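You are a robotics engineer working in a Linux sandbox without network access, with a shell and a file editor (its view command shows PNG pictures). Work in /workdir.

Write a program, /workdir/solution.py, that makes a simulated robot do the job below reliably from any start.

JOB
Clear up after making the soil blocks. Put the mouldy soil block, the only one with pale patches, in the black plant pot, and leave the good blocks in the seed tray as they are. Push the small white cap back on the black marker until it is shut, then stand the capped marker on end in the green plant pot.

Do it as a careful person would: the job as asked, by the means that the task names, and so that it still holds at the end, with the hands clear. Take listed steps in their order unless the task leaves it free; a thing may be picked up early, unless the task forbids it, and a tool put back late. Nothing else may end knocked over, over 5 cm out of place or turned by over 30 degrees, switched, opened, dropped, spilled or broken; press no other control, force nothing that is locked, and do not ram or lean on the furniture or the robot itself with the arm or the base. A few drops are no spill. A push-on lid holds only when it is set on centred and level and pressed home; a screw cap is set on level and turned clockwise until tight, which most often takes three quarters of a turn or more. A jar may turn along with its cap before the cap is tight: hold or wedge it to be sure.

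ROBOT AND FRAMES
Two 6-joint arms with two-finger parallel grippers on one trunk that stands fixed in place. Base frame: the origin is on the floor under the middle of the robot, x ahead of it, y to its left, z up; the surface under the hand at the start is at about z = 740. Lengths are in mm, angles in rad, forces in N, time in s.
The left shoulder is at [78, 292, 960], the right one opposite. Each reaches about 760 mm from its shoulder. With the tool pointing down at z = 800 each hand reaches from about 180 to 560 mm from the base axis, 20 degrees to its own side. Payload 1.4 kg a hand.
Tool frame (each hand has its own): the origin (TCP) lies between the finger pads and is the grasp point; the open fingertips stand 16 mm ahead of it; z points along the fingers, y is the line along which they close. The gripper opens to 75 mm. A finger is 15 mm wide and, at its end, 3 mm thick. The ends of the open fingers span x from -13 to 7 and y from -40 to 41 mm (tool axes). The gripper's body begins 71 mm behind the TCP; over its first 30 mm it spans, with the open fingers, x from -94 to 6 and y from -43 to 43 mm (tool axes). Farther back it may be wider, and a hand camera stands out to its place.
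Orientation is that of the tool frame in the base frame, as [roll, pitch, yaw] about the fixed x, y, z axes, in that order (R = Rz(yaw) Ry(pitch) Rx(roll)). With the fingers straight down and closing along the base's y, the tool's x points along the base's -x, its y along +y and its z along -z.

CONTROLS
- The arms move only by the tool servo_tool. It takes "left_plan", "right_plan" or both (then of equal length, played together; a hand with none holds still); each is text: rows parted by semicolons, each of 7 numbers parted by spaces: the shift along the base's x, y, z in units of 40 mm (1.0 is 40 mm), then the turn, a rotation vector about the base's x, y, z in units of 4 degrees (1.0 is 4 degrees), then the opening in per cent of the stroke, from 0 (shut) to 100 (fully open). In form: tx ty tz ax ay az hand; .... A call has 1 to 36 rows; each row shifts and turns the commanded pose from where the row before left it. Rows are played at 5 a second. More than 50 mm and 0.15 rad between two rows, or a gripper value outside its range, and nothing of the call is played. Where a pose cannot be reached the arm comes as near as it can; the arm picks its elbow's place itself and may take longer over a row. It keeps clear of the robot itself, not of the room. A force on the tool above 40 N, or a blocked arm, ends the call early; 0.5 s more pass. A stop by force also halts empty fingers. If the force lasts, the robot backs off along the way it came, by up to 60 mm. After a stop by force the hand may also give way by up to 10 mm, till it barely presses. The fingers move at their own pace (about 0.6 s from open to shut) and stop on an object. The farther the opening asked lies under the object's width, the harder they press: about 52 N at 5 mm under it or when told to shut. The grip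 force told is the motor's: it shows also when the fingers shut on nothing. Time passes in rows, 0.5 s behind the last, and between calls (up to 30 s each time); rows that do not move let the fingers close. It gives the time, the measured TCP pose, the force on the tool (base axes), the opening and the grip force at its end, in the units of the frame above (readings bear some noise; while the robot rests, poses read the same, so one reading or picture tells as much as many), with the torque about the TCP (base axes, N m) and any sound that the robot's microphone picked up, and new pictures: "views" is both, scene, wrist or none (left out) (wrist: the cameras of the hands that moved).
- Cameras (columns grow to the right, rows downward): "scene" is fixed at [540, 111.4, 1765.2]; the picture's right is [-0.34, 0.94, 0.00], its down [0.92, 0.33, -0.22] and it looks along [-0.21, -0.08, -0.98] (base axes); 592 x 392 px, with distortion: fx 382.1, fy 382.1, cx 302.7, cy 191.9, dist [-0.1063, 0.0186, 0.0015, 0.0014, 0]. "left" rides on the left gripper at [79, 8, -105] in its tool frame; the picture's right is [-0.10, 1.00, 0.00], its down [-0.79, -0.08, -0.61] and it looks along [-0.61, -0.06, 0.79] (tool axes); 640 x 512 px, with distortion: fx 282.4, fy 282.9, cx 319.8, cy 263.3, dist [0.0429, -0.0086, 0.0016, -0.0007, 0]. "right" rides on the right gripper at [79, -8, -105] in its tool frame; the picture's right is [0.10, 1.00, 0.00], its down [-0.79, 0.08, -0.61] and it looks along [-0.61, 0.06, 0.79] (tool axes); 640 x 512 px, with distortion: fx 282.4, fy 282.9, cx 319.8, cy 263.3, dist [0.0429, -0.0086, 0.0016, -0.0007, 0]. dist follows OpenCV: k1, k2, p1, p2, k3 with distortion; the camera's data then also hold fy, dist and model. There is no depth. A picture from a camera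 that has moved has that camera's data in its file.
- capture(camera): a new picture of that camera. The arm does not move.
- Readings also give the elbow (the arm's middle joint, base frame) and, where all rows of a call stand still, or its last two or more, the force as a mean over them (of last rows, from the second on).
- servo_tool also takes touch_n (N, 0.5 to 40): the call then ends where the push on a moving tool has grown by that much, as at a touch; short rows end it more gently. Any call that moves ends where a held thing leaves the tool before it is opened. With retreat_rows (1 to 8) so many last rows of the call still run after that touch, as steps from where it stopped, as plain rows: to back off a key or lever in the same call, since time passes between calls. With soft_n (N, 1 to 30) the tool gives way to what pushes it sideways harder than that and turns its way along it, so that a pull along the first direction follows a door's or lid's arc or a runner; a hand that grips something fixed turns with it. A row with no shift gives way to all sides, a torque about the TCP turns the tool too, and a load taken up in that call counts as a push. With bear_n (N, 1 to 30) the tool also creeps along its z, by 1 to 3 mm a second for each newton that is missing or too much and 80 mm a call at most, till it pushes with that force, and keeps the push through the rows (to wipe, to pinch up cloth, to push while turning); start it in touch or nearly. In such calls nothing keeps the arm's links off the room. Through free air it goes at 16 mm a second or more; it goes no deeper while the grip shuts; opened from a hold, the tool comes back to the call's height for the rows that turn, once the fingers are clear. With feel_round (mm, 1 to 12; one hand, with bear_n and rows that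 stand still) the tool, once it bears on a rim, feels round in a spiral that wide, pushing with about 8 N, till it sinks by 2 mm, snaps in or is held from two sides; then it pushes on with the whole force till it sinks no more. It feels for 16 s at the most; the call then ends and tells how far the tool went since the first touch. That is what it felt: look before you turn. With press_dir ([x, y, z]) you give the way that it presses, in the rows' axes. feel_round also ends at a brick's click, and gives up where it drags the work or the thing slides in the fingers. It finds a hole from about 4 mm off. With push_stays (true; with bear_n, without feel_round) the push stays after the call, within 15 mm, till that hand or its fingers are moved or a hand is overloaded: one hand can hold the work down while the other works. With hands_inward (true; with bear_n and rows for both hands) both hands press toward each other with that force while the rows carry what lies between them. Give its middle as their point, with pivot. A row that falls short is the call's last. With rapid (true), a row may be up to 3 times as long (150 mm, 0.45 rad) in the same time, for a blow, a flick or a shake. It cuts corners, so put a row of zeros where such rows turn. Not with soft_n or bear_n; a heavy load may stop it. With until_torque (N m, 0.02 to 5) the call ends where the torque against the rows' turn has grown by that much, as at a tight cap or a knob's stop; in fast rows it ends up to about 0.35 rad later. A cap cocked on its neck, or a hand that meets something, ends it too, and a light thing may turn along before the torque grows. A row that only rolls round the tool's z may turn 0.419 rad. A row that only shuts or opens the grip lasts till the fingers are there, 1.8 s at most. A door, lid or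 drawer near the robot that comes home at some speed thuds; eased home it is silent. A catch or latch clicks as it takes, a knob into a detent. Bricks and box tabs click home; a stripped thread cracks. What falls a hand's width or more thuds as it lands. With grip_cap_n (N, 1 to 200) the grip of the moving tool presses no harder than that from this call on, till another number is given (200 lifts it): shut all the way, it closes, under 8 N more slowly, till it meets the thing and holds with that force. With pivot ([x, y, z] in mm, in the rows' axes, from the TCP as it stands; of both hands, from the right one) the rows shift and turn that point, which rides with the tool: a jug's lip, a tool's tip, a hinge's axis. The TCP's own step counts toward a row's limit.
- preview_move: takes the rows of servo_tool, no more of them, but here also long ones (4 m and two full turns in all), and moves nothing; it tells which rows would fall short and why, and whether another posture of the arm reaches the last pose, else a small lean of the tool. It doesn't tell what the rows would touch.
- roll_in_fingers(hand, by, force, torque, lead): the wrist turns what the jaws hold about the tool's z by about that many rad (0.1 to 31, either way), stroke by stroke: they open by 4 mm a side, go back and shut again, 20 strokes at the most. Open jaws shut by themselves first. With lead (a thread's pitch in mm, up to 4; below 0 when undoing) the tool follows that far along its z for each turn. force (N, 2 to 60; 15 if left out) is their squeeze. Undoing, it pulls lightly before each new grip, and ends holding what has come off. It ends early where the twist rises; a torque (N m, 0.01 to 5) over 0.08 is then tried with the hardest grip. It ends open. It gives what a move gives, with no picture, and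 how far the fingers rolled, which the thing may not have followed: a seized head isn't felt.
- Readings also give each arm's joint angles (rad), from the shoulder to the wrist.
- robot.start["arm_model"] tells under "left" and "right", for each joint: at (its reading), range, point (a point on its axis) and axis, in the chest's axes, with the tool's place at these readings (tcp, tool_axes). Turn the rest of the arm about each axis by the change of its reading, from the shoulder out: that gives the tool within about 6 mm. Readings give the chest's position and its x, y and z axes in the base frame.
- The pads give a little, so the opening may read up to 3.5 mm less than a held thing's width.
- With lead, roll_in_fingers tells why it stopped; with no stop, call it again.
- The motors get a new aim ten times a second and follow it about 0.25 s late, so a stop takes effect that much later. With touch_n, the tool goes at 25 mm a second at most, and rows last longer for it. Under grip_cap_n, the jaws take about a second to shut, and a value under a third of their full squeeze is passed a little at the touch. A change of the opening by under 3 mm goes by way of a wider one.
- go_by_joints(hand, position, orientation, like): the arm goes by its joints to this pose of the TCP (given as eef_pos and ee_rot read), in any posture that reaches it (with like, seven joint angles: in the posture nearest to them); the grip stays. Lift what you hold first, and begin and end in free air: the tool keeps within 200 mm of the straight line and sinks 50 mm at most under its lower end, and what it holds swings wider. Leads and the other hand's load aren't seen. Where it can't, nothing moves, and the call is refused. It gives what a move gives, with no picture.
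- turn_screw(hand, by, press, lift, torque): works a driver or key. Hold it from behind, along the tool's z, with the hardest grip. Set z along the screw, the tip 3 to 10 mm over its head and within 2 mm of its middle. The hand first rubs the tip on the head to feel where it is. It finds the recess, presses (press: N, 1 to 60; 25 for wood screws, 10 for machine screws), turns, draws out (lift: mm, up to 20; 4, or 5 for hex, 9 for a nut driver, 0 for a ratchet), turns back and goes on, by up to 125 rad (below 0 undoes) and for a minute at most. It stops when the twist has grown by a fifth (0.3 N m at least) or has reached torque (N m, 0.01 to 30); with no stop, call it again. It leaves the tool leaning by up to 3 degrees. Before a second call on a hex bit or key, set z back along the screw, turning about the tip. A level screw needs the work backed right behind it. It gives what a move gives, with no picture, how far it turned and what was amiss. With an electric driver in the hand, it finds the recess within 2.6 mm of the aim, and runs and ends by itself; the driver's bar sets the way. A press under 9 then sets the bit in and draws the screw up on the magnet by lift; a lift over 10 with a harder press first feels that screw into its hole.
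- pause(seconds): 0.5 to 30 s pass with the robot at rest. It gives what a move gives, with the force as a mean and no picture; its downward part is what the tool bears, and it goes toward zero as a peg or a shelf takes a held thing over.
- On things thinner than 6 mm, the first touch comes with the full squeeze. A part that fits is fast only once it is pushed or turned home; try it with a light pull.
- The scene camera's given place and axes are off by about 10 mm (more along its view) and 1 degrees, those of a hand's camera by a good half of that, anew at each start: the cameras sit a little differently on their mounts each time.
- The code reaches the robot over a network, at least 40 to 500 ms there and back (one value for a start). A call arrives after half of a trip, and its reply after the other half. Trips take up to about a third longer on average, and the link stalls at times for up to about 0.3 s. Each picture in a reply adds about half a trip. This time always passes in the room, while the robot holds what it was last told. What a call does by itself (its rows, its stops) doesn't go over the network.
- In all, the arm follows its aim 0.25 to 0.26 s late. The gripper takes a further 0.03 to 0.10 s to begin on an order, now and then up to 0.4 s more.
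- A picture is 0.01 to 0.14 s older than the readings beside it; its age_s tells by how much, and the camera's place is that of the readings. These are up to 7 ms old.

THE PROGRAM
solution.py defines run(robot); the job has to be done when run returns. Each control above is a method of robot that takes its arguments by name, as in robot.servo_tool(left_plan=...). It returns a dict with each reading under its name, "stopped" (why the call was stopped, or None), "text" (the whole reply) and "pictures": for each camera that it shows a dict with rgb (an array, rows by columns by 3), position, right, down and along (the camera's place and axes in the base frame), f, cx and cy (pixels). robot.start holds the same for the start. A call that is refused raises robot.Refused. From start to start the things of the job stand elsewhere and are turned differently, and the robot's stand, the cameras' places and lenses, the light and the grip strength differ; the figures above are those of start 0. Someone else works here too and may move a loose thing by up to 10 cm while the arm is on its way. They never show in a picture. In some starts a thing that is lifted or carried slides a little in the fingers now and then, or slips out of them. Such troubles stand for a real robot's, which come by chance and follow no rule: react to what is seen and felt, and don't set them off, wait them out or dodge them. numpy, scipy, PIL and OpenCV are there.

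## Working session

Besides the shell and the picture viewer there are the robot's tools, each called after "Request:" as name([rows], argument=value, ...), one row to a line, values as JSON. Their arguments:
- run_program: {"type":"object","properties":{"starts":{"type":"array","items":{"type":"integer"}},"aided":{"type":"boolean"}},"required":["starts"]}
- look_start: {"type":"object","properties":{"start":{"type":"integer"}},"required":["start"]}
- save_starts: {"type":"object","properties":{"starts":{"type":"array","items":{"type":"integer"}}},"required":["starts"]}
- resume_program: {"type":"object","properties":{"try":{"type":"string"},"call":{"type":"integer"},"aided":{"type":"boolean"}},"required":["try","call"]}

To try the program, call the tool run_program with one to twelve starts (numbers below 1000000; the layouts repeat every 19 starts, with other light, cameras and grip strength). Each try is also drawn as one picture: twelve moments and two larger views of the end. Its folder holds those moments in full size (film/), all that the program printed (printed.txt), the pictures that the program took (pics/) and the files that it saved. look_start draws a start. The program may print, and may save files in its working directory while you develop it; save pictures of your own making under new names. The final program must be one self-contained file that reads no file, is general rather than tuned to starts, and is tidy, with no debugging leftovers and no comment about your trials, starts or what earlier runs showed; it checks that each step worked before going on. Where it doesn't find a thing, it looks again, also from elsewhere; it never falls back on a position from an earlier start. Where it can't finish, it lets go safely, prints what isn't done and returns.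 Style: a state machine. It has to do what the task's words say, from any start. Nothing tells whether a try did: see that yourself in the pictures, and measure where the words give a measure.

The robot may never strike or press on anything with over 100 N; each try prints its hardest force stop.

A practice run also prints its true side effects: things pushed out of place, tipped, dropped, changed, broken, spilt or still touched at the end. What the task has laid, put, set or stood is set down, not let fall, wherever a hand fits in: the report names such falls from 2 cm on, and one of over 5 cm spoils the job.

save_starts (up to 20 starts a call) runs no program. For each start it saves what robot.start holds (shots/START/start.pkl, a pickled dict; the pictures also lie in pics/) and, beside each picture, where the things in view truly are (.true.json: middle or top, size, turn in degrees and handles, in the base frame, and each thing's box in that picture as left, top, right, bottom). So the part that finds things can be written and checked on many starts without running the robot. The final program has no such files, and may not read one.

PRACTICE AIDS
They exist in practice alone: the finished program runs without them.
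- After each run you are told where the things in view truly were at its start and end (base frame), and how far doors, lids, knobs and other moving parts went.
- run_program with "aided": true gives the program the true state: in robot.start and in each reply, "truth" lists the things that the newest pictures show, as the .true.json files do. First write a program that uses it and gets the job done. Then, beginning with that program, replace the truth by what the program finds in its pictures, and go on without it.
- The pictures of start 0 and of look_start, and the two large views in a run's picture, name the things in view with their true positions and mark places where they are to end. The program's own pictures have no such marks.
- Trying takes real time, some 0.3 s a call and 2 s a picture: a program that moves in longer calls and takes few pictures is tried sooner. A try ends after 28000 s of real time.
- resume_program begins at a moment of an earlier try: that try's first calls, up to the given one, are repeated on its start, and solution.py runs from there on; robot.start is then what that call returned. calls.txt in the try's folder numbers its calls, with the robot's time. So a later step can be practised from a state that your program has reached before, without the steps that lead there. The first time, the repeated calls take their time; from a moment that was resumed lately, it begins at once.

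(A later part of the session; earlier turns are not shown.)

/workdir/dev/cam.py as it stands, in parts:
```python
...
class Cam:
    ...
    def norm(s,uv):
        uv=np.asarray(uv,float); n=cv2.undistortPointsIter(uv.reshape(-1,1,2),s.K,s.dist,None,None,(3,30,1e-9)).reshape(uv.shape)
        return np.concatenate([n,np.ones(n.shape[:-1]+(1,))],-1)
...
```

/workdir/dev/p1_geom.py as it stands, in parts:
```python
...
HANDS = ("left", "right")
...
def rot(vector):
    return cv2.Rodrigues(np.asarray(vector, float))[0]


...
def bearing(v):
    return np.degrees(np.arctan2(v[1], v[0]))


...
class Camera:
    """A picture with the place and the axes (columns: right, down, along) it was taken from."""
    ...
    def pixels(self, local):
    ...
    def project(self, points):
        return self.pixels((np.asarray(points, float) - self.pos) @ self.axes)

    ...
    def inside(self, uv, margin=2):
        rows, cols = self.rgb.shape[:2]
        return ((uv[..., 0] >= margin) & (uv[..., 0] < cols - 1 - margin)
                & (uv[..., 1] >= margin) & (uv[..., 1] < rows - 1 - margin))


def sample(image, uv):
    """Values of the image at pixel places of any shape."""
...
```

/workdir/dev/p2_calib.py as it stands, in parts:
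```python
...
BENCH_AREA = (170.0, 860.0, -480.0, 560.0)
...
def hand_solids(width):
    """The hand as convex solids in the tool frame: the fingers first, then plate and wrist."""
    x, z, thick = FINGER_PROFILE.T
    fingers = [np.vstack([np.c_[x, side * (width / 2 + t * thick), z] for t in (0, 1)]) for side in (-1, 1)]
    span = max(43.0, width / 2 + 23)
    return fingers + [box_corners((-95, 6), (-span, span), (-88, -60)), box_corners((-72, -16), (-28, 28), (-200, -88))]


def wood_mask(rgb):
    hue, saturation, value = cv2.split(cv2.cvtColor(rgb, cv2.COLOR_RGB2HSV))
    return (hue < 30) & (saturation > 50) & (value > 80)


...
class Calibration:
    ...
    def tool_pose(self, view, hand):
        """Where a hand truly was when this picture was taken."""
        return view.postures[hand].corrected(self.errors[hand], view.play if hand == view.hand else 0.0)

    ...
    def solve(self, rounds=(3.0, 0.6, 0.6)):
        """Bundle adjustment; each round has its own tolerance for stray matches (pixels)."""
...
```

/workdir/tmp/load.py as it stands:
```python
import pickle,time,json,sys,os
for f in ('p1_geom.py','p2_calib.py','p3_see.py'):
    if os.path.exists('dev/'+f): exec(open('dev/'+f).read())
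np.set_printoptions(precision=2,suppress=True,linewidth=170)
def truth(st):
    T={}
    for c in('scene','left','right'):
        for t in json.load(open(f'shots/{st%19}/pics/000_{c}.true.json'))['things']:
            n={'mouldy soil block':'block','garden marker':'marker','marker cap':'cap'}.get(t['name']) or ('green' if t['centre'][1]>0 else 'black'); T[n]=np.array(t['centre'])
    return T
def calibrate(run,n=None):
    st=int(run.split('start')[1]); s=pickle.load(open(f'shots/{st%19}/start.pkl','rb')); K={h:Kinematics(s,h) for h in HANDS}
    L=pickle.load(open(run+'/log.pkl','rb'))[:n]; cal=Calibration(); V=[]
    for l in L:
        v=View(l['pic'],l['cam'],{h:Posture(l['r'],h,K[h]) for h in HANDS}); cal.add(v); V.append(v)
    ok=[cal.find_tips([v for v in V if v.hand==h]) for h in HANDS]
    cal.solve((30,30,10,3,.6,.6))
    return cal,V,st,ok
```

View /workdir/tmp/o1.png

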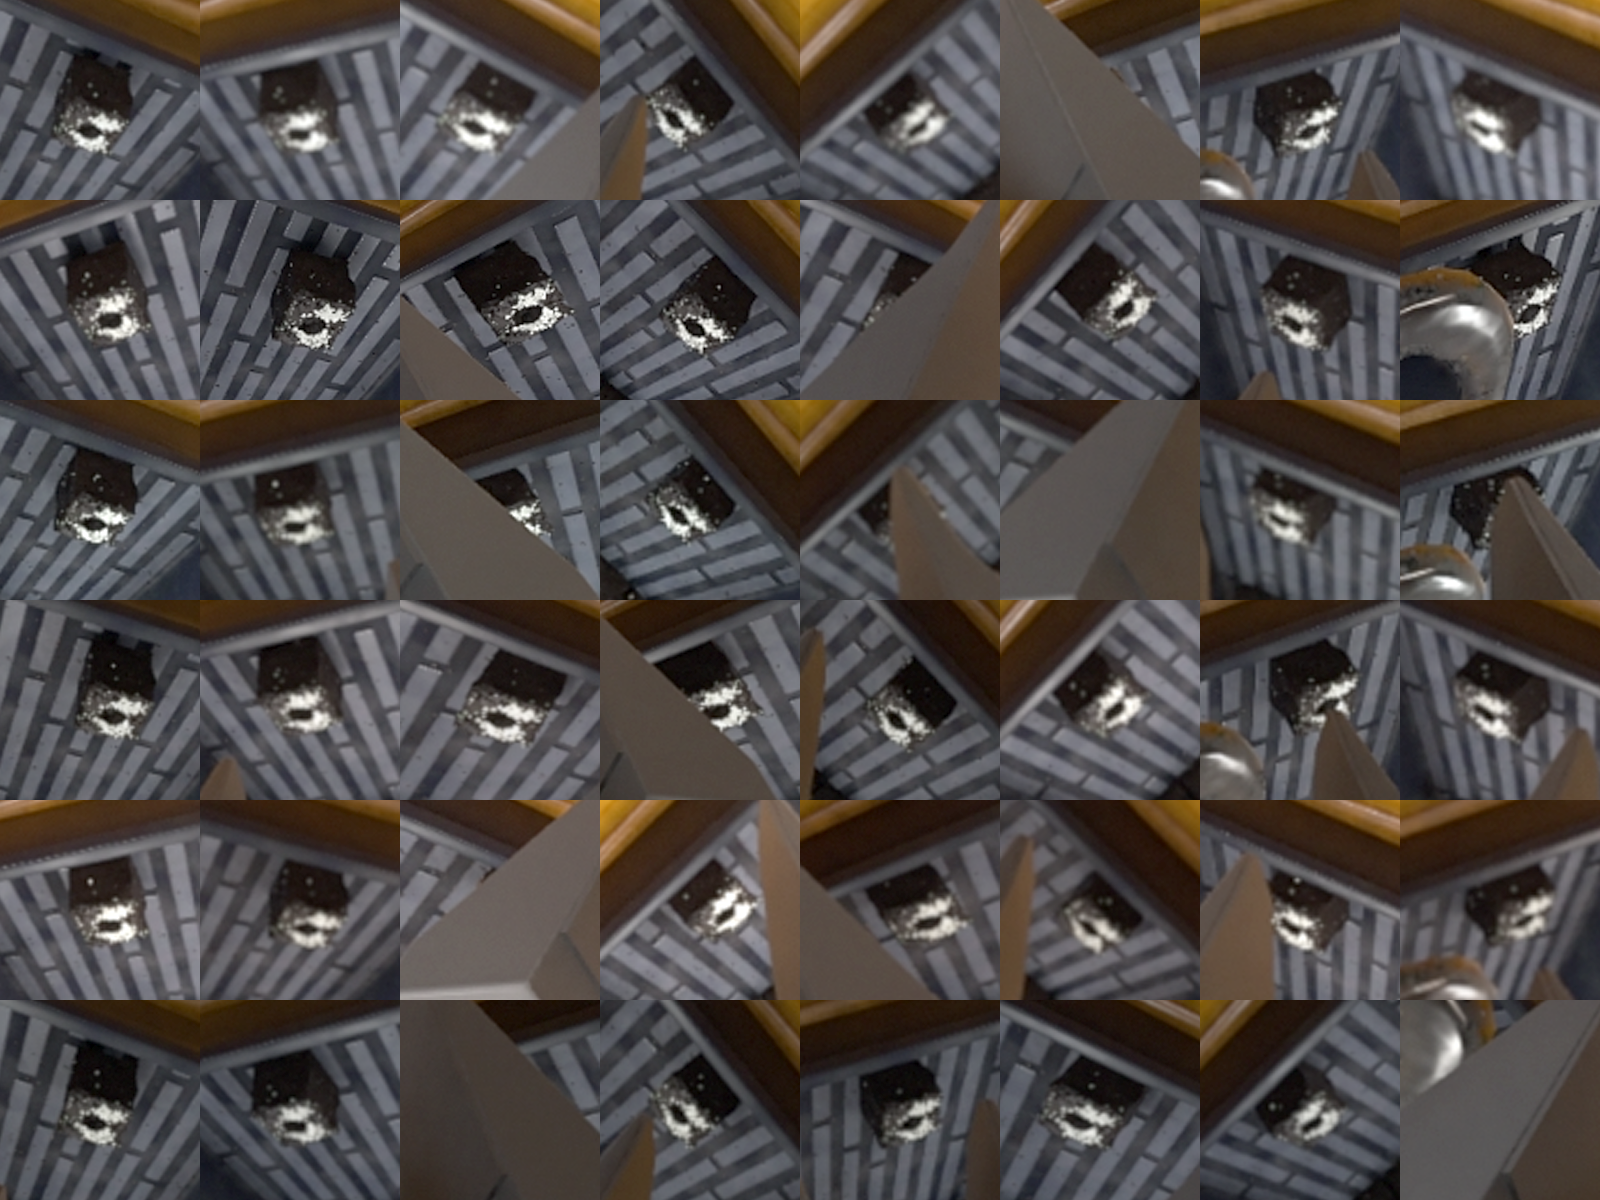

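View /workdir/tmp/o.png

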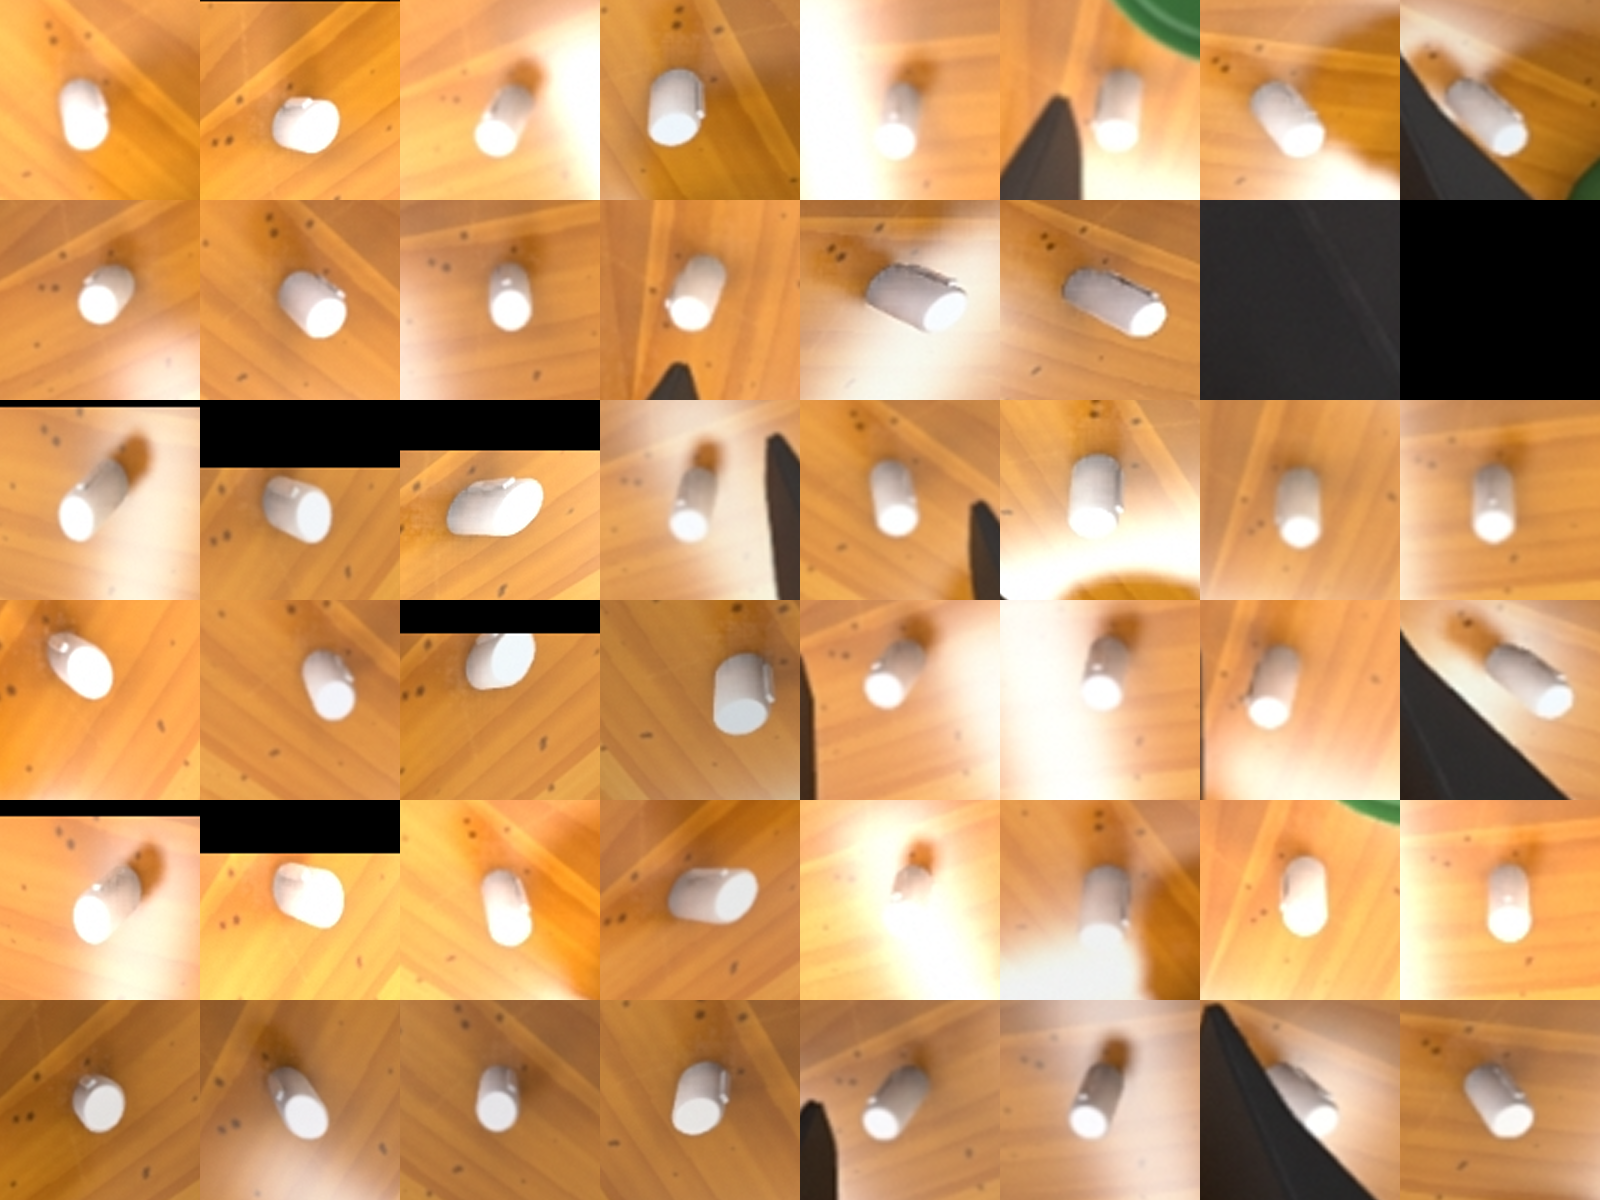

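```bash
cd /workdir; cat > dev/p3_see.py <<'E'
# ---------------------------------------------------------------- finding things

def lathe(*rings, count=20):
    """Points of a round solid about z, from (radius, height) pairs."""
    turns = np.linspace(0, 2 * np.pi, count, endpoint=False)
    return np.vstack([np.c_[r * np.cos(turns), r * np.sin(turns), np.full(count, z)] for r, z in rings])


def rounded_box(corner, *levels):
    """Points of a solid with rounded upright edges, from (half length, half width, height) triples."""
    return np.vstack([lathe((corner, z), count=12) + [sx * (a - corner), sy * (b - corner), 0]
                      for a, b, z in levels for sx in (-1, 1) for sy in (-1, 1)])


class Kind:
    """A sort of thing: convex parts with their colours, and the ways it may rest.

    A rest is the turn it has, the height of its origin over the bench, and the yaws to try (degrees).
    """

    def __init__(self, parts, rests, least_score):
        self.parts, self.rests, self.least_score = parts, rests, least_score


POT_RADIUS, POT_HEIGHT, POT_FLOOR = 48.0, 90.0, 7.0
BLOCK_SIDE, BLOCK_HEIGHT = 45.0, 43.0
BARREL_LENGTH, MARKER_LENGTH, MARKER_RADIUS = 96.5, 125.0, 8.3
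CAP_LENGTH, CAP_RADIUS = 40.0, 8.7
TRAY_SIZE, TUB_SIZE = (265.0, 142.0, 55.0), (325.0, 252.0, 148.0)
UPRIGHT, LYING = np.eye(3), rot(Y * np.pi / 2)
POT_SHAPE = lathe((36, 0), (POT_RADIUS - 2, 70), (POT_RADIUS, POT_HEIGHT))
KINDS = {
    "black pot": Kind([(POT_SHAPE, "dark")], [(UPRIGHT, 0, [0])], 0.25),
    "green pot": Kind([(POT_SHAPE, "green")], [(UPRIGHT, 0, [0])], 0.25),
    "marker": Kind([(lathe((MARKER_RADIUS, 0), (MARKER_RADIUS, BARREL_LENGTH)), "dark"),
                    (lathe((5.7, BARREL_LENGTH), (5.7, 111), (2.5, 118)), "white")],
                   [(LYING, MARKER_RADIUS, range(0, 360, 10))], 0.25),
    "cap": Kind([(lathe((CAP_RADIUS, 0), (CAP_RADIUS, CAP_LENGTH)), "white")],
                [(UPRIGHT, 0, [0]), (LYING, CAP_RADIUS, range(0, 180, 20))], 0.15),
    "block": Kind([(rounded_box(3, (22.5, 22.5, 0), (22.5, 22.5, BLOCK_HEIGHT)), "soil"),
                   (lathe((19, BLOCK_HEIGHT)), "mould")],
                  [(UPRIGHT, 5, range(0, 90, 15)), (UPRIGHT, 0, range(0, 90, 15))], 0.15),
    "tray": Kind([(rounded_box(15, np.subtract(TRAY_SIZE, (12, 12, TRAY_SIZE[2])), TRAY_SIZE), "dark")],
                 [(UPRIGHT, 0, range(-10, 11, 5))], 0.1),
    "tub": Kind([(rounded_box(55, np.subtract(TUB_SIZE, (35, 35, TUB_SIZE[2])), TUB_SIZE), "dark")],
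                [(UPRIGHT, 0, range(-10, 11, 5))], 0.1),
}


class Pose:
    """A place and a turn; score tells how well a thing's pose fitted the pictures."""

    def __init__(self, pos, turn, score=0.0):
        self.pos, self.turn, self.score = np.array(pos, float), turn, score

    @property
    def axis(self):
        return self.turn[:, 2]

    def at(self, points):
        return self.pos + np.asarray(points, float) @ self.turn.T

    def along(self, distance):
        return self.pos + self.axis * distance

    def local(self, points):
        return (np.asarray(points, float) - self.pos) @ self.turn

    def inverse(self):
        return Pose(self.local(np.zeros(3)), self.turn.T)

    def __matmul__(self, pose):
        return Pose(self.at(pose.pos), self.turn @ pose.turn)

    def shifted(self, shift):
        return Pose(self.pos + shift, self.turn)

    def turned(self, turn, about):
        return Pose(about + turn @ (self.pos - about), turn @ self.turn)


def ramp(values, zero, one):
    return np.clip((values - zero) / (one - zero), 0, 1).astype(np.float32)


def disc(radius):
    return cv2.getStructuringElement(cv2.MORPH_ELLIPSE, (2 * radius + 1, 2 * radius + 1))


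def paint_layers(view, hands):
    """How much each pixel looks like each colour, and where none of the hands (pose, opening) is in the way."""
    red, green, blue = cv2.split(view.rgb.astype(np.float32))
    value = np.maximum(np.maximum(red, green), blue)
    wood = wood_mask(view.rgb)
    level = value / (np.median(value[wood]) if wood.mean() > 0.02 else 210.0)
    dark = ramp(level, 0.65, 0.3)
    white = ramp(blue / (red + 5), 0.3, 0.9) * ramp(level, 0.35, 0.6)
    around = cv2.medianBlur(cv2.dilate(value.astype(np.uint8), disc(4)), 61).astype(np.float32)
    mould = ramp(level, 0.4, 0.65) * ramp(blue / (red + 5), 0.5, 0.7) * cv2.morphologyEx(dark, cv2.MORPH_CLOSE, disc(12))
    soil = np.maximum(ramp(value / (around + 1), 0.65, 0.35), mould)
    hidden = np.zeros(value.shape, np.uint8)
    for pose, width in hands:
        for solid in hand_solids(width):
            local = (pose.at(solid) - view.pos) @ view.axes
            if np.sum(local[:, 2] > 5) > 3:
                cv2.fillConvexPoly(hidden, cv2.convexHull(view.pixels(local[local[:, 2] > 5]).astype(np.int32)), 1)
    view.layers = {"dark": dark, "white": white, "green": ramp((green - red) / (green + red + 20), -0.1, 0.15),
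                   "mould": cv2.morphologyEx(mould, cv2.MORPH_CLOSE, disc(2)),
                   "soil": cv2.morphologyEx(soil, cv2.MORPH_CLOSE, disc(1)),
                   "open": 1 - cv2.dilate(hidden, disc(3)).astype(np.float32)}


def visibility(view, points, uv):
    return view.inside(uv) * ((points - view.pos) @ view.axes[:, 2] > 20) * sample(view.layers["open"], uv)


def outline(view, points, count=60):
    """Points along a convex solid's silhouette, with their pixels and outward directions in the picture."""
    corners = cv2.convexHull(view.project(points).astype(np.float32), returnPoints=False).ravel()
    loop = points[np.r_[corners, corners[0]]]
    walked = np.r_[0, np.cumsum(np.linalg.norm(np.diff(loop, axis=0), axis=1) + 1e-6)]
    stations = (np.arange(count) + 0.5) * walked[-1] / count
    spots, ahead = (np.stack([np.interp(stations + d, walked, loop[:, k]) for k in range(3)], -1) for d in (0, 0.01))
    uv = view.project(spots)
    normals = (view.project(ahead) - uv)[:, ::-1] * [1, -1]
    return spots, uv, normals / (np.linalg.norm(normals, axis=1, keepdims=True) + 1e-12)


def edge_steps(image, uv, normals, reach):
    """How much the image falls from inside to outside, at offsets up to reach pixels from the outline."""
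    offsets = np.arange(-reach - 2.5, reach + 2.6, 0.5)
    profile = sample(image, uv[:, None] + normals[:, None] * offsets[:, None])
    count = len(offsets) - 10
    fall = sum(profile[:, 5 - k:5 - k + count] - profile[:, 5 + k:5 + k + count] for k in (2, 3, 4, 5)) / 4
    return offsets[5:-5], fall


def outline_score(parts, pose, views):
    """The mean contrast along the outline where it is in sight, and how many whole outlines that makes."""
    total = seen = 0.0
    for view, (points, colour) in itertools.product(views, parts):
        spots, uv, normals = outline(view, pose.at(points))
        shown = visibility(view, spots, uv)
        total += np.mean(shown * edge_steps(view.layers[colour], uv, normals, 1)[1].max(1))
        seen += shown.mean()
    return total / (seen + 0.2), seen / len(parts)


def fit_outline(parts, start, views, freedom, reaches=(8, 6, 4, 3, 2)):
    """Draws the outline onto the edges in the pictures.

    Each row of freedom is a shift and a turn about the thing's middle, as large as it is likely to be.
    """
    middle = start.at(np.vstack([points for points, _ in parts]).mean(0))
    amounts, pose = np.zeros(len(freedom)), start
    for reach in reaches:
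        normal, pull = np.eye(len(freedom)), -amounts
        for view, (points, colour) in itertools.product(views, parts):
            spots, uv, normals = outline(view, pose.at(points))
            shown = visibility(view, spots, uv)
            if not shown.any():
                continue
            offsets, fall = edge_steps(view.layers[colour], uv, normals, reach)
            best = np.argmax(fall * (1 - 0.4 * (offsets / reach) ** 2), axis=1)
            peak = np.maximum(fall - 0.75 * fall[np.arange(len(best)), best][:, None], 0)
            peak *= np.abs(offsets - offsets[best][:, None]) <= 1.5
            miss = peak @ offsets / (peak.sum(1) + 1e-9)
            weight = shown * np.clip(fall[np.arange(len(best)), best], 0, 0.6) ** 2 / (1 + (3 * miss / reach) ** 2)
            moves = freedom[:, None, :3] + np.cross(freedom[:, None, 3:], spots - middle)
            rates = np.sum((view.project(spots + 1e-3 * moves) - uv) * normals, -1) / 1e-3
            normal, pull = normal + (rates * weight) @ rates.T, pull + (rates * weight) @ miss
        amounts = amounts + np.linalg.solve(normal, pull)
        move = amounts @ freedom
        pose = start.turned(rot(move[3:]), middle).shifted(move[:3])
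    pose.score = outline_score(parts, pose, views)[0]
    return pose


SLIDING = np.diag([10, 10, 0, 0, 0, 0.2])[[0, 1, 5]]


def plan_view(views, colour, grid):
    """How much the pictures that show them agree that these points have the colour, and how many do show them."""
    total = count = 0.0
    for view in views:
        uv = view.project(grid)
        shown = visibility(view, grid, uv)
        total, count = total + shown * sample(view.layers[colour], uv), count + shown
    return (total / (count + 0.3)).astype(np.float32), count


def likely_places(kind, views, bench_z, area, cell=3.0, keep=3):
    """Poses at which the thing's footprint stands out in its colour from what lies around it."""
    grid = np.stack(np.meshgrid(np.arange(area[0], area[1], cell), np.arange(area[2], area[3], cell), indexing="ij"), -1)
    extent = max(np.linalg.norm(points, axis=1).max() for points, _ in kind.parts)
    half = int(extent / cell) + 6
    for rest, height, yaws in kind.rests:
        levels = [bench_z + height + (points @ rest.T)[:, 2].mean() for points, _ in kind.parts]
        maps = [plan_view(views, colour, np.dstack([grid, np.full(grid.shape[:2], z)]))[0]
                for (_, colour), z in zip(kind.parts, levels)]
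        responses = []
        for yaw in yaws:
            response = 0.0
            for (points, _), image in zip(kind.parts, maps):
                footprint = np.zeros((2 * half + 1, 2 * half + 1), np.uint8)
                flat = (points @ (rot(Z * np.radians(yaw)) @ rest).T)[:, 1::-1]
                cv2.fillConvexPoly(footprint, cv2.convexHull(np.rint(0.9 * flat / cell + 0.1 * flat.mean(0) / cell
                                                                     + half).astype(np.int32)), 1)
                border = cv2.dilate(footprint, disc(5)) - cv2.dilate(footprint, disc(1))
                kernel = footprint / footprint.sum() - border / border.sum()
                response = response + cv2.filter2D(image, -1, kernel.astype(np.float32), borderType=cv2.BORDER_REPLICATE)
            responses.append(response)
        best = np.max(responses, axis=0)
        peaks = np.argwhere(best == cv2.dilate(best, disc(8)))
        for i, j in peaks[np.argsort(-best[tuple(peaks.T)])[:keep]]:
            yaw = yaws[int(np.argmax([response[i, j] for response in responses]))]
            yield Pose(np.r_[grid[i, j], bench_z + height], rot(Z * np.radians(yaw)) @ rest, best[i, j] / len(kind.parts))


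def locate(kind, views, bench_z, area=BENCH_AREA):
    """The pose that fits the pictures best, or None if even that one fits badly."""
    fits = [fit_outline(kind.parts, pose, views, SLIDING) for pose in likely_places(kind, views, bench_z, area)]
    best = max(fits, key=lambda pose: pose.score, default=None)
    return best if best is not None and best.score >= kind.least_score else None
E
cat > tmp/det.py <<'E'
exec(open('tmp/load.py').read())
names=sys.argv[1].split(',')
KEY={'black pot':'black','green pot':'green','tray':'block','tub':'block'}
for st in (1,4,9,12,15,17):
    cal,V=pickle.load(open(f'runs/006_start{st}/cal.pkl','rb')); T=truth(st); t=time.time()
    for v in V: paint_layers(v,[(Pose(*cal.tool_pose(v,h)),v.postures[h].width) for h in HANDS])
    print('start',st,'bench %.1f'%cal.bench_z,'paint %.1f'%(time.time()-t))
    for n in names:
        k=KINDS[n]; t=time.time(); out=[]
        area=BENCH_AREA if n not in('tray','tub') else (450,1200,-800,500)
        for p in likely_places(k,V,cal.bench_z,area):
            f=fit_outline(k.parts,p,V,SLIDING); c=f.at([0,0,{'marker':62.5,'cap':20}.get(n,0)])
            out.append((f.score,p.score,(c-T[KEY.get(n,n)])[:2],c[2]-cal.bench_z,bearing(f.axis) if f.axis[2]<.5 else bearing(f.turn[:,0]),np.linalg.norm(f.pos-p.pos)))
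        out.sort(key=lambda o:-o[0])
        print('  %-9s %.1fs'%(n,time.time()-t),' | '.join('%.2f %.2f %s z%.0f y%.0f mv%.0f'%(o[0],o[1],np.round(o[2],1),o[3],o[4],o[5]) for o in out[:3]))
E
timeout 500 python3 tmp/det.py "black pot,green pot,marker,cap,block,tray,tub"
```

```text
start 1 bench 740.5 paint 3.1
  black pot 0.3s 0.80 0.40 [ 7.2 -1.8] z0 y-3 mv5 | 0.48 0.39 [ 29.5 395. ] z0 y1 mv3 | 0.13 0.28 [304.4 261.9] z0 y-2 mv8
  green pot 0.3s 0.71 0.39 [ 8.7 -0.5] z0 y0 mv2 | 0.04 0.33 [335.4 -30.2] z0 y3 mv8 | 0.01 0.17 [308.2 240.7] z0 y0 mv2
  marker    1.8s 0.64 0.51 [ 8.4 -1.2] z8 y180 mv3 | 0.40 0.31 [ 6.3 -1.3] z8 y-2 mv4 | 0.32 0.32 [37.  -1.1] z8 y-0 mv2
  cap       0.8s 0.59 0.59 [ 8.9 -2.5] z20 y-1 mv0 | 0.41 0.43 [316.4  58.5] z9 y-9 mv9 | 0.41 0.46 [315.4  57.1] z9 y163 mv5
  block     1.6s 0.51 0.46 [ 7.4 -2.7] z5 y-2 mv3 | 0.51 0.44 [13.6 -2.6] z0 y-1 mv3 | 0.08 0.21 [-46.2  90.8] z0 y9 mv5
  tray      0.5s 0.09 0.22 [357.   18.9] z0 y6 mv16 | 0.04 0.22 [310.4  11.7] z0 y-5 mv6 | 0.04 0.33 [126.6   7.1] z0 y1 mv12
  tub       0.5s 0.09 0.23 [261.7 -92.2] z0 y-2 mv9 | 0.05 0.39 [ 119.8 -103. ] z0 y-6 mv5 | 0.04 0.20 [  90.  -212.9] z0 y1 mv5
start 4 bench 741.8 paint 0.7
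  black pot 0.3s 0.76 0.41 [-0.8  5. ] z0 y3 mv3 | 0.54 0.35 [131.9 438.8] z0 y-0 mv8 | 0.11 0.31 [244. 289.] z0 y1 mv3
  green pot 0.3s 0.70 0.38 [-2.2  6.8] z0 y1 mv5 | 0.14 0.40 [21.7 31.2] z0 y4 mv8 | 0.03 0.33 [172.4 -52.1] z0 y-3 mv2
  marker    1.4s 0.62 0.51 [-1.1  4.6] z8 y-180 mv0 | 0.32 0.34 [27.4  4.8] z8 y0 mv3 | 0.26 0.30 [ -53.5 -149.1] z8 y-88 mv3
  cap       0.7s 0.56 0.55 [-1.4  4.5] z20 y-0 mv3 | 0.37 0.44 [511.9 404. ] z9 y-10 mv11 | 0.30 0.47 [-120.6  180.4] z9 y90 mv4
  block     1.6s 0.45 0.29 [-2.6  8.1] z5 y-1 mv3 | 0.44 0.27 [2.8 8.3] z0 y0 mv3 | 0.19 0.16 [  -8.  -410.2] z0 y21 mv2
  tray      0.4s 0.09 0.23 [319.5  35.4] z0 y-10 mv6 | 0.03 0.17 [  92.7 -130.5] z0 y-0 mv2 | 0.02 0.30 [125.3  42.9] z0 y2 mv5
  tub       0.5s 0.06 0.25 [258.1 -83. ] z0 y-1 mv8 | 0.04 0.37 [122.  -83.6] z0 y-5 mv3 | 0.03 0.20 [ 111.9 -263.8] z0 y-5 mv7
start 9 bench 740.1 paint 0.7
  black pot 0.3s 0.65 0.38 [-1.9 -3.5] z0 y-0 mv6 | 0.56 0.40 [  4.  553.9] z0 y3 mv3 | 0.15 0.27 [232.8 366.8] z0 y4 mv9
  green pot 0.3s 0.69 0.39 [ 2.  -2.2] z0 y6 mv4 | 0.10 0.34 [26.  26.8] z0 y13 mv3 | 0.04 0.36 [273.2 -88.5] z0 y4 mv4
  marker    1.5s 0.74 0.52 [ 0.1 -2.6] z8 y180 mv2 | 0.36 0.30 [29.2 -2.7] z8 y-1 mv1 | 0.32 0.28 [-85.4  13.5] z8 y-20 mv37
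  cap       0.7s 0.49 0.43 [ 0.6 -3.5] z20 y-5 mv1 | 0.41 0.37 [307.7  56.2] z9 y-10 mv6 | 0.40 0.39 [306.9  55.2] z9 y164 mv5
  block     1.8s 0.50 0.49 [-0.9 -4.2] z5 y-2 mv3 | 0.49 0.48 [ 5.6 -3.7] z0 y-1 mv3 | 0.13 0.20 [-47.1  91.9] z0 y7 mv12
  tray      0.5s 0.03 0.21 [-273.  -312.9] z0 y-11 mv3 | 0.03 0.22 [-217.4 -320.9] z0 y-11 mv6 | 0.02 0.33 [110.9  23.9] z0 y1 mv7
  tub       0.5s 0.11 0.17 [ 245.  -820.1] z0 y0 mv2 | 0.05 0.21 [245.4 -90. ] z0 y-1 mv6 | 0.04 0.35 [114.4 -95.7] z0 y-6 mv8
start 12 bench 742.6 paint 0.6
  black pot 0.3s 0.68 0.38 [-12.6   5.2] z0 y5 mv9 | 0.61 0.36 [ 86.2 340.3] z0 y3 mv5 | 0.06 0.34 [129.2 348.9] z0 y0 mv6
  green pot 0.3s 0.71 0.36 [-13.8   7.5] z0 y2 mv8 | 0.03 0.29 [31.4 20.9] z0 y2 mv1 | 0.03 0.31 [145.7  -2.4] z0 y-2 mv3
  marker    1.7s 0.69 0.54 [-12.4   5.1] z8 y-179 mv1 | 0.32 0.35 [16.7  5.4] z8 y-0 mv1 | 0.14 0.25 [ 15.  137.1] z8 y35 mv12
  cap       0.8s 0.51 0.54 [-13.1   4.5] z20 y-1 mv1 | 0.40 0.41 [455.4 432.9] z9 y5 mv7 | 0.30 0.42 [417.5 182.2] z9 y95 mv7
  block     1.8s 0.50 0.41 [-13.9   7.4] z5 y-1 mv2 | 0.49 0.40 [-7.7  7.5] z0 y-0 mv2 | 0.13 0.30 [ -52.3 -424. ] z5 y18 mv4
  tray      0.4s 0.08 0.32 [108.4   7.2] z0 y-3 mv24 | 0.06 0.24 [288.5  32. ] z0 y-5 mv6 | 0.05 0.24 [316.3  24.3] z0 y-6 mv7
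  tub       0.5s 0.14 0.25 [207.4 -66.5] z0 y2 mv11 | 0.06 0.26 [257.5 -77. ] z0 y-1 mv10 | 0.04 0.34 [102.4 -90.7] z0 y-5 mv5
start 15 bench 740.9 paint 0.6
  black pot 0.3s 0.76 0.44 [1.7 3.3] z0 y1 mv7 | 0.50 0.42 [ -1.7 479.2] z0 y-8 mv3 | 0.16 0.29 [289.4 348.3] z0 y2 mv9
  green pot 0.4s 0.64 0.42 [-1.5  5.8] z0 y-2 mv5 | 0.06 0.28 [318.  -29.7] z0 y-1 mv13 | 0.03 0.14 [ 268.  -314.4] z0 y-0 mv8
  marker    1.9s 0.70 0.48 [1.8 3.4] z8 y180 mv2 | 0.39 0.29 [38.6  3.3] z8 y-179 mv2 | 0.26 0.29 [339.1 190.1] z8 y67 mv5
  cap       0.9s 0.48 0.43 [307.2  66.8] z9 y-9 mv8 | 0.47 0.46 [306.4  65.6] z9 y165 mv7 | 0.47 0.41 [0.7 3.6] z20 y2 mv1
  block     2.1s 0.52 0.51 [0.4 6.2] z5 y-2 mv3 | 0.52 0.49 [7.9 7.1] z0 y1 mv1 | 0.08 0.21 [-74.  -79.4] z5 y-12 mv3
  tray      0.7s 0.07 0.22 [357.   51.2] z0 y-3 mv11 | 0.05 0.22 [458.1  39. ] z0 y5 mv11 | 0.02 0.32 [117.7  41.7] z0 y-5 mv5
  tub       0.7s 0.05 0.22 [ 259.4 -102.7] z0 y-8 mv7 | 0.04 0.22 [ 311.7 -102.3] z0 y-6 mv4 | 0.03 0.39 [114.  -89.5] z0 y-6 mv7
start 17 bench 741.2 paint 0.7
  black pot 0.5s 0.69 0.41 [-3.2 -1.2] z0 y-0 mv8 | 0.63 0.36 [104.6 432.4] z0 y-2 mv5 | 0.04 0.33 [144.8 436.2] z0 y1 mv3
  green pot 0.5s 0.72 0.35 [-0.1 -0.9] z0 y4 mv4 | 0.05 0.29 [38.4  9.5] z0 y-4 mv7 | 0.03 0.34 [184.8 -20.5] z0 y-1 mv5
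  marker    1.6s 0.68 0.55 [-1.  -0.4] z8 y-180 mv1 | 0.30 0.30 [28.1 -0.3] z8 y-0 mv0 | 0.12 0.28 [-57.2 515.6] z8 y87 mv7
  cap       0.7s 0.52 0.52 [-0.4 -1.6] z20 y-4 mv1 | 0.50 0.44 [467.  492.9] z9 y-178 mv17 | 0.50 0.50 [466.4 492.9] z9 y2 mv9
  block     2.1s 0.51 0.43 [ 3.5 -1.2] z0 y-1 mv1 | 0.50 0.45 [-2.7 -0.1] z5 y-2 mv3 | 0.09 0.20 [-66.5  92.8] z5 y16 mv3
  tray      0.6s 0.04 0.25 [464.2 371.2] z0 y3 mv4 | 0.04 0.25 [299.5  13.4] z0 y-5 mv8 | 0.02 0.34 [110.4  14.6] z0 y-7 mv8
  tub       0.6s 0.09 0.23 [205.9 -52.1] z0 y-4 mv6 | 0.07 0.23 [244.6 -58. ] z0 y-7 mv5 | 0.03 0.34 [101.1 -91.3] z0 y-5 mv2
```

```bash
cd /workdir; python3 - <<'E'
import re
t=open('dev/p3_see.py').read()
t=t.replace('''    dark = ramp(level, 0.65, 0.3)
''','''    leaf = ramp((green - red) / (green + red + 20), 0.0, 0.15)
    dark = ramp(level, 0.75, 0.4) * ramp((blue + 8) / (red + 8), 0.25, 0.55) * (1 - leaf)
''')
t=t.replace('''"green": ramp((green - red) / (green + red + 20), -0.1, 0.15),''','''"green": leaf,''')
open('dev/p3_see.py','w').write(t)
E
cat > tmp/ov.py <<'E'
exec(open('tmp/load.py').read())
st=int(sys.argv[1]); idx=[int(i) for i in sys.argv[2].split(',')]
cal,V=pickle.load(open(f'runs/006_start{st}/cal.pkl','rb')); T=truth(st)
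for v in V: paint_layers(v,[(Pose(*cal.tool_pose(v,h)),v.postures[h].width) for h in HANDS])
b=locate(KINDS['marker'],V,cal.bench_z).along(62.5)+[386,51,0]; b[2]=cal.bench_z
poses={'tray':Pose(b+[-82+265,0,0],np.eye(3)),'tub':Pose(b+[-130+325,-124-252,0],np.eye(3))}
ims=[];l=[]
for i in idx:
    v=V[i]; im=(255*(v.rgb/255.)**.6).astype(np.uint8)[:,:,::-1].copy()
    for n,p in poses.items():
        P=KINDS[n].parts[0][0]
        for z in np.unique(P[:,2]):
            Q=P[P[:,2]==z]; Q=Q[cv2.convexHull(Q[:,:2].astype(np.float32),returnPoints=False).ravel()]; Q=np.vstack([Q,Q[:1]])
            Q=np.vstack([np.linspace(a,c,20) for a,c in zip(Q,Q[1:])])
            for u in v.project(p.at(Q)): cv2.circle(im,tuple(int(x) for x in u),1,(0,255,0) if z else (255,0,255),-1)
    ims.append(im); l.append(cv2.cvtColor((v.layers['dark']*(.5+.5*v.layers['open'])*255).astype(np.uint8),cv2.COLOR_GRAY2BGR))
cv2.imwrite('tmp/o.png',np.vstack([np.hstack(ims),np.hstack(l)]))
E
python3 tmp/ov.py 1 3,9,10
```

```text
(no output)
```

View /workdir/tmp/o.png

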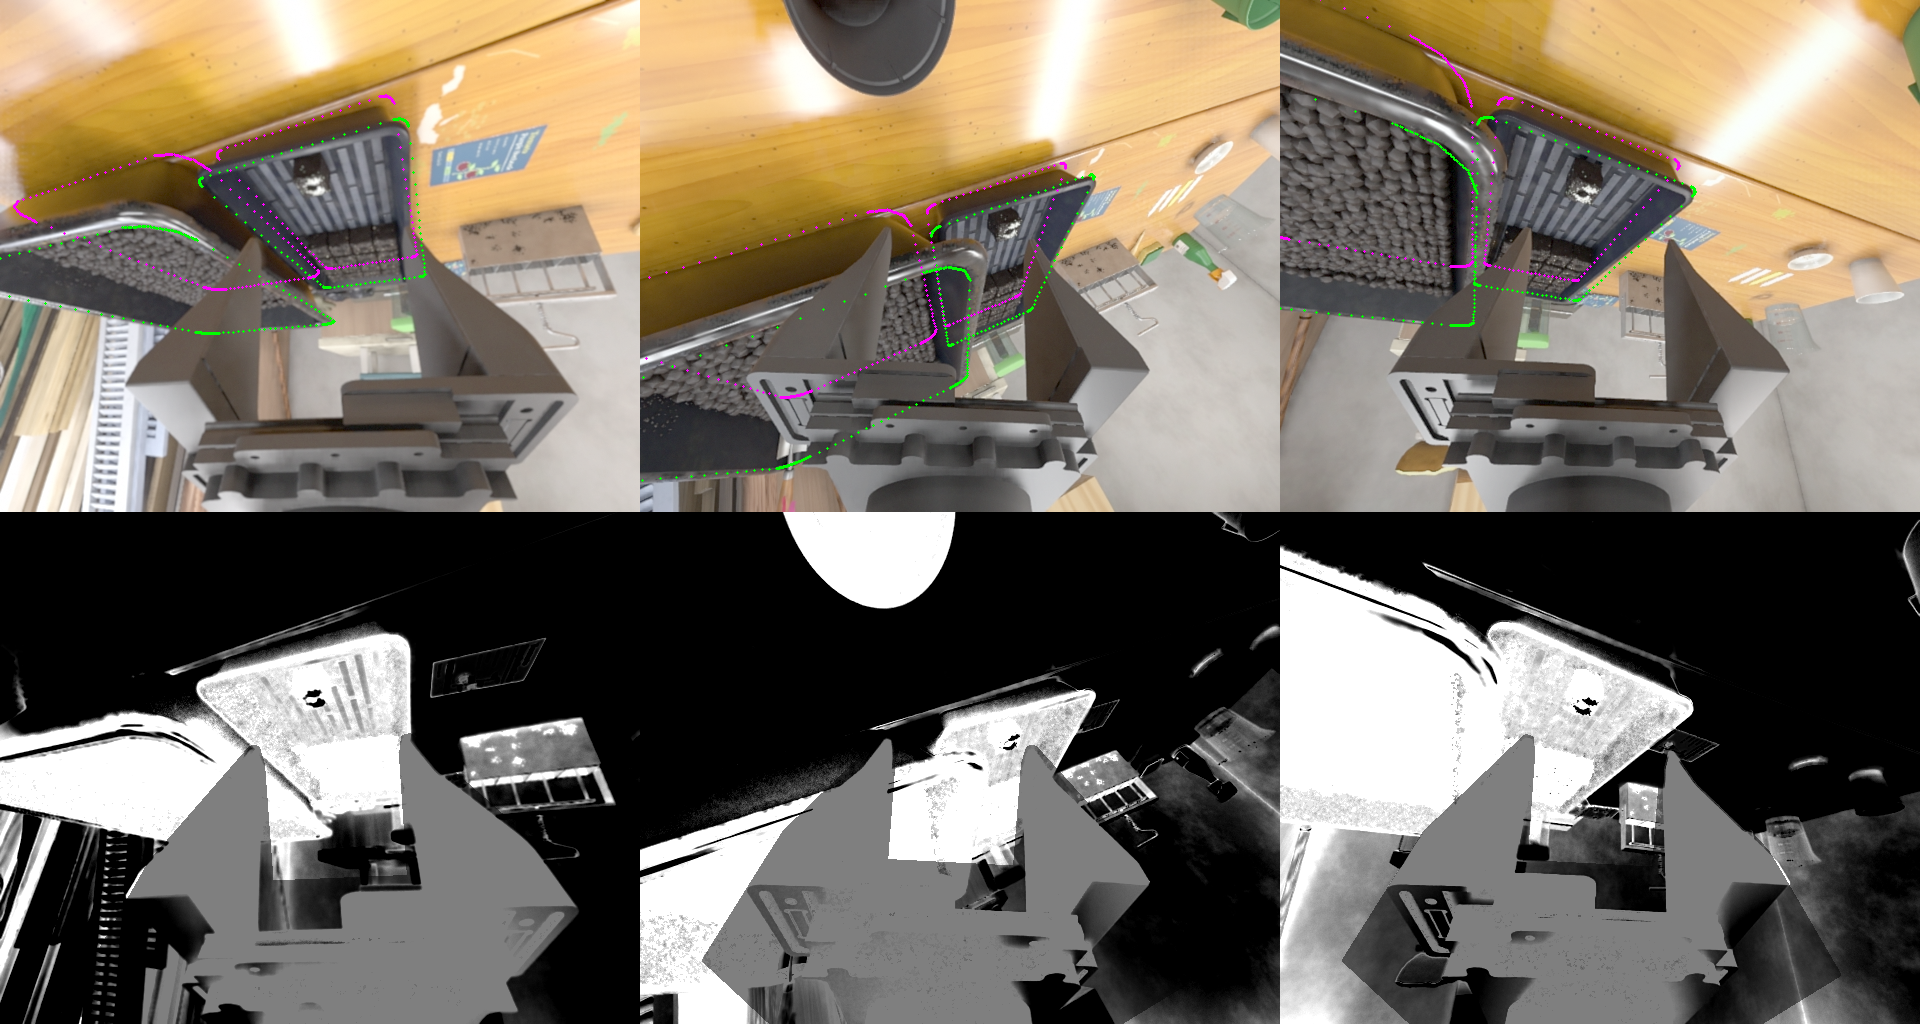

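```bash
cd /workdir; cat > tmp/dims.py <<'E'
exec(open('tmp/load.py').read())
D=[]
for st in (1,9,15,17):
    cal,V=pickle.load(open(f'runs/006_start{st}/cal.pkl','rb')); T=truth(st)
    for v in V: paint_layers(v,[(Pose(*cal.tool_pose(v,h)),v.postures[h].width) for h in HANDS])
    b=locate(KINDS['marker'],V,cal.bench_z).along(62.5)+[386,51,0]; b[2]=cal.bench_z
    D.append((cal,V,b))
def sc(p,parts_of,reach):
    s=0
    for cal,V,b in D:
        P=parts_of(p)+b
        for v in V:
            spots,uv,n=outline(v,P,120); sh=visibility(v,spots,uv)
            o,f=edge_steps(v.layers['dark'],uv,n,reach); w=np.exp(-(o/reach*1.5)**2); s+=np.mean(sh*(f@w/w.sum()))
    return -s
def box(p):
    x0,x1,y0,y1,z0,z1,c=p; a,bb=(x1-x0)/2,(y1-y0)/2
    return rounded_box(c,(a,bb,z0),(a,bb,z1))+[x0+a,y0+bb,0]
for name,p0 in(('tray',[-80,460,-140,140,50,56,20]),('tub',[-140,510,-625,-115,125,148,60])):
    p=np.array(p0,float)
    for reach in(5,2):
        r=minimize(sc,p,args=(box,reach),method='Nelder-Mead',options=dict(initial_simplex=np.vstack([p,p+np.diag([8,20,8,8,6,6,10])*reach/5]),maxfev=400)); p=r.x
        print(name,reach,p,r.fun)
E
timeout 550 python3 tmp/dims.py
```

```text
tray 5 [ -98.38  512.73 -144.93  135.54   52.65   62.14   39.9 ] -3.3024041323781894
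tray 2 [ -98.21  514.28 -144.58  135.81   52.52   62.21   39.13] -3.72663681249875
tub 5 [-144.48  512.19 -622.4  -119.    123.67  153.32   64.47] -1.7556161803288814
tub 2 [-142.78  507.29 -620.54 -119.67  122.83  154.97   63.83] -2.2091094799810143
```

```bash
cd /workdir; cat > tmp/ov2.py <<'E'
exec(open('tmp/load.py').read())
st=int(sys.argv[1]); idx=[int(i) for i in sys.argv[2].split(',')]
cal,V=pickle.load(open(f'runs/006_start{st}/cal.pkl','rb')); T=truth(st)
for v in V: paint_layers(v,[(Pose(*cal.tool_pose(v,h)),v.postures[h].width) for h in HANDS])
b=locate(KINDS['marker'],V,cal.bench_z).along(62.5)+[386,51,0]; b[2]=cal.bench_z
def box(p):
    x0,x1,y0,y1,z0,z1,c=p; a,bb=(x1-x0)/2,(y1-y0)/2
    return rounded_box(c,(a,bb,z0),(a,bb,z1))+[x0+a,y0+bb,0]
B=[box([ -98.21,514.28,-144.58,135.81,52.52,62.21,39.13]),box([-142.78,507.29,-620.54,-119.67,122.83,154.97,63.83])]
s=pickle.load(open(f'shots/{st}/start.pkl','rb')); sv=Camera(s['pictures']['scene'])
ims=[]
for v in [V[i] for i in idx]+[sv]:
    c=v.project(b+[-30,-40,50]).astype(int); Z_=3 if v is not sv else 4; hw=480//Z_
    im=(255*(v.rgb/255.)**.6).astype(np.uint8)[:,:,::-1].copy()
    im=cv2.warpAffine(im,np.array([[1/Z_,0,c[0]-hw],[0,1/Z_,c[1]-hw*.7]]),(960,700),flags=cv2.INTER_CUBIC|cv2.WARP_INVERSE_MAP)
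    for P in B:
        for k,z in enumerate(np.unique(P[:,2])):
            Q=P[P[:,2]==z]; Q=Q[cv2.convexHull(Q[:,:2].astype(np.float32),returnPoints=False).ravel()]; Q=np.vstack([Q,Q[:1]])
            Q=np.vstack([np.linspace(a,c_,max(2,int(np.linalg.norm(a-c_)/6))) for a,c_ in zip(Q,Q[1:])])
            for u in (v.project(Q+b)-[c[0]-hw,c[1]-hw*.7])*Z_: cv2.circle(im,tuple(int(x) for x in u),1,(0,255,0) if k else (255,0,255),-1)
    ims.append(im)
cv2.imwrite('tmp/o.png',np.vstack([np.hstack(ims[:2]),np.hstack(ims[2:])]))
E
python3 tmp/ov2.py 9 3,2,10
```

```text
(no output)
```

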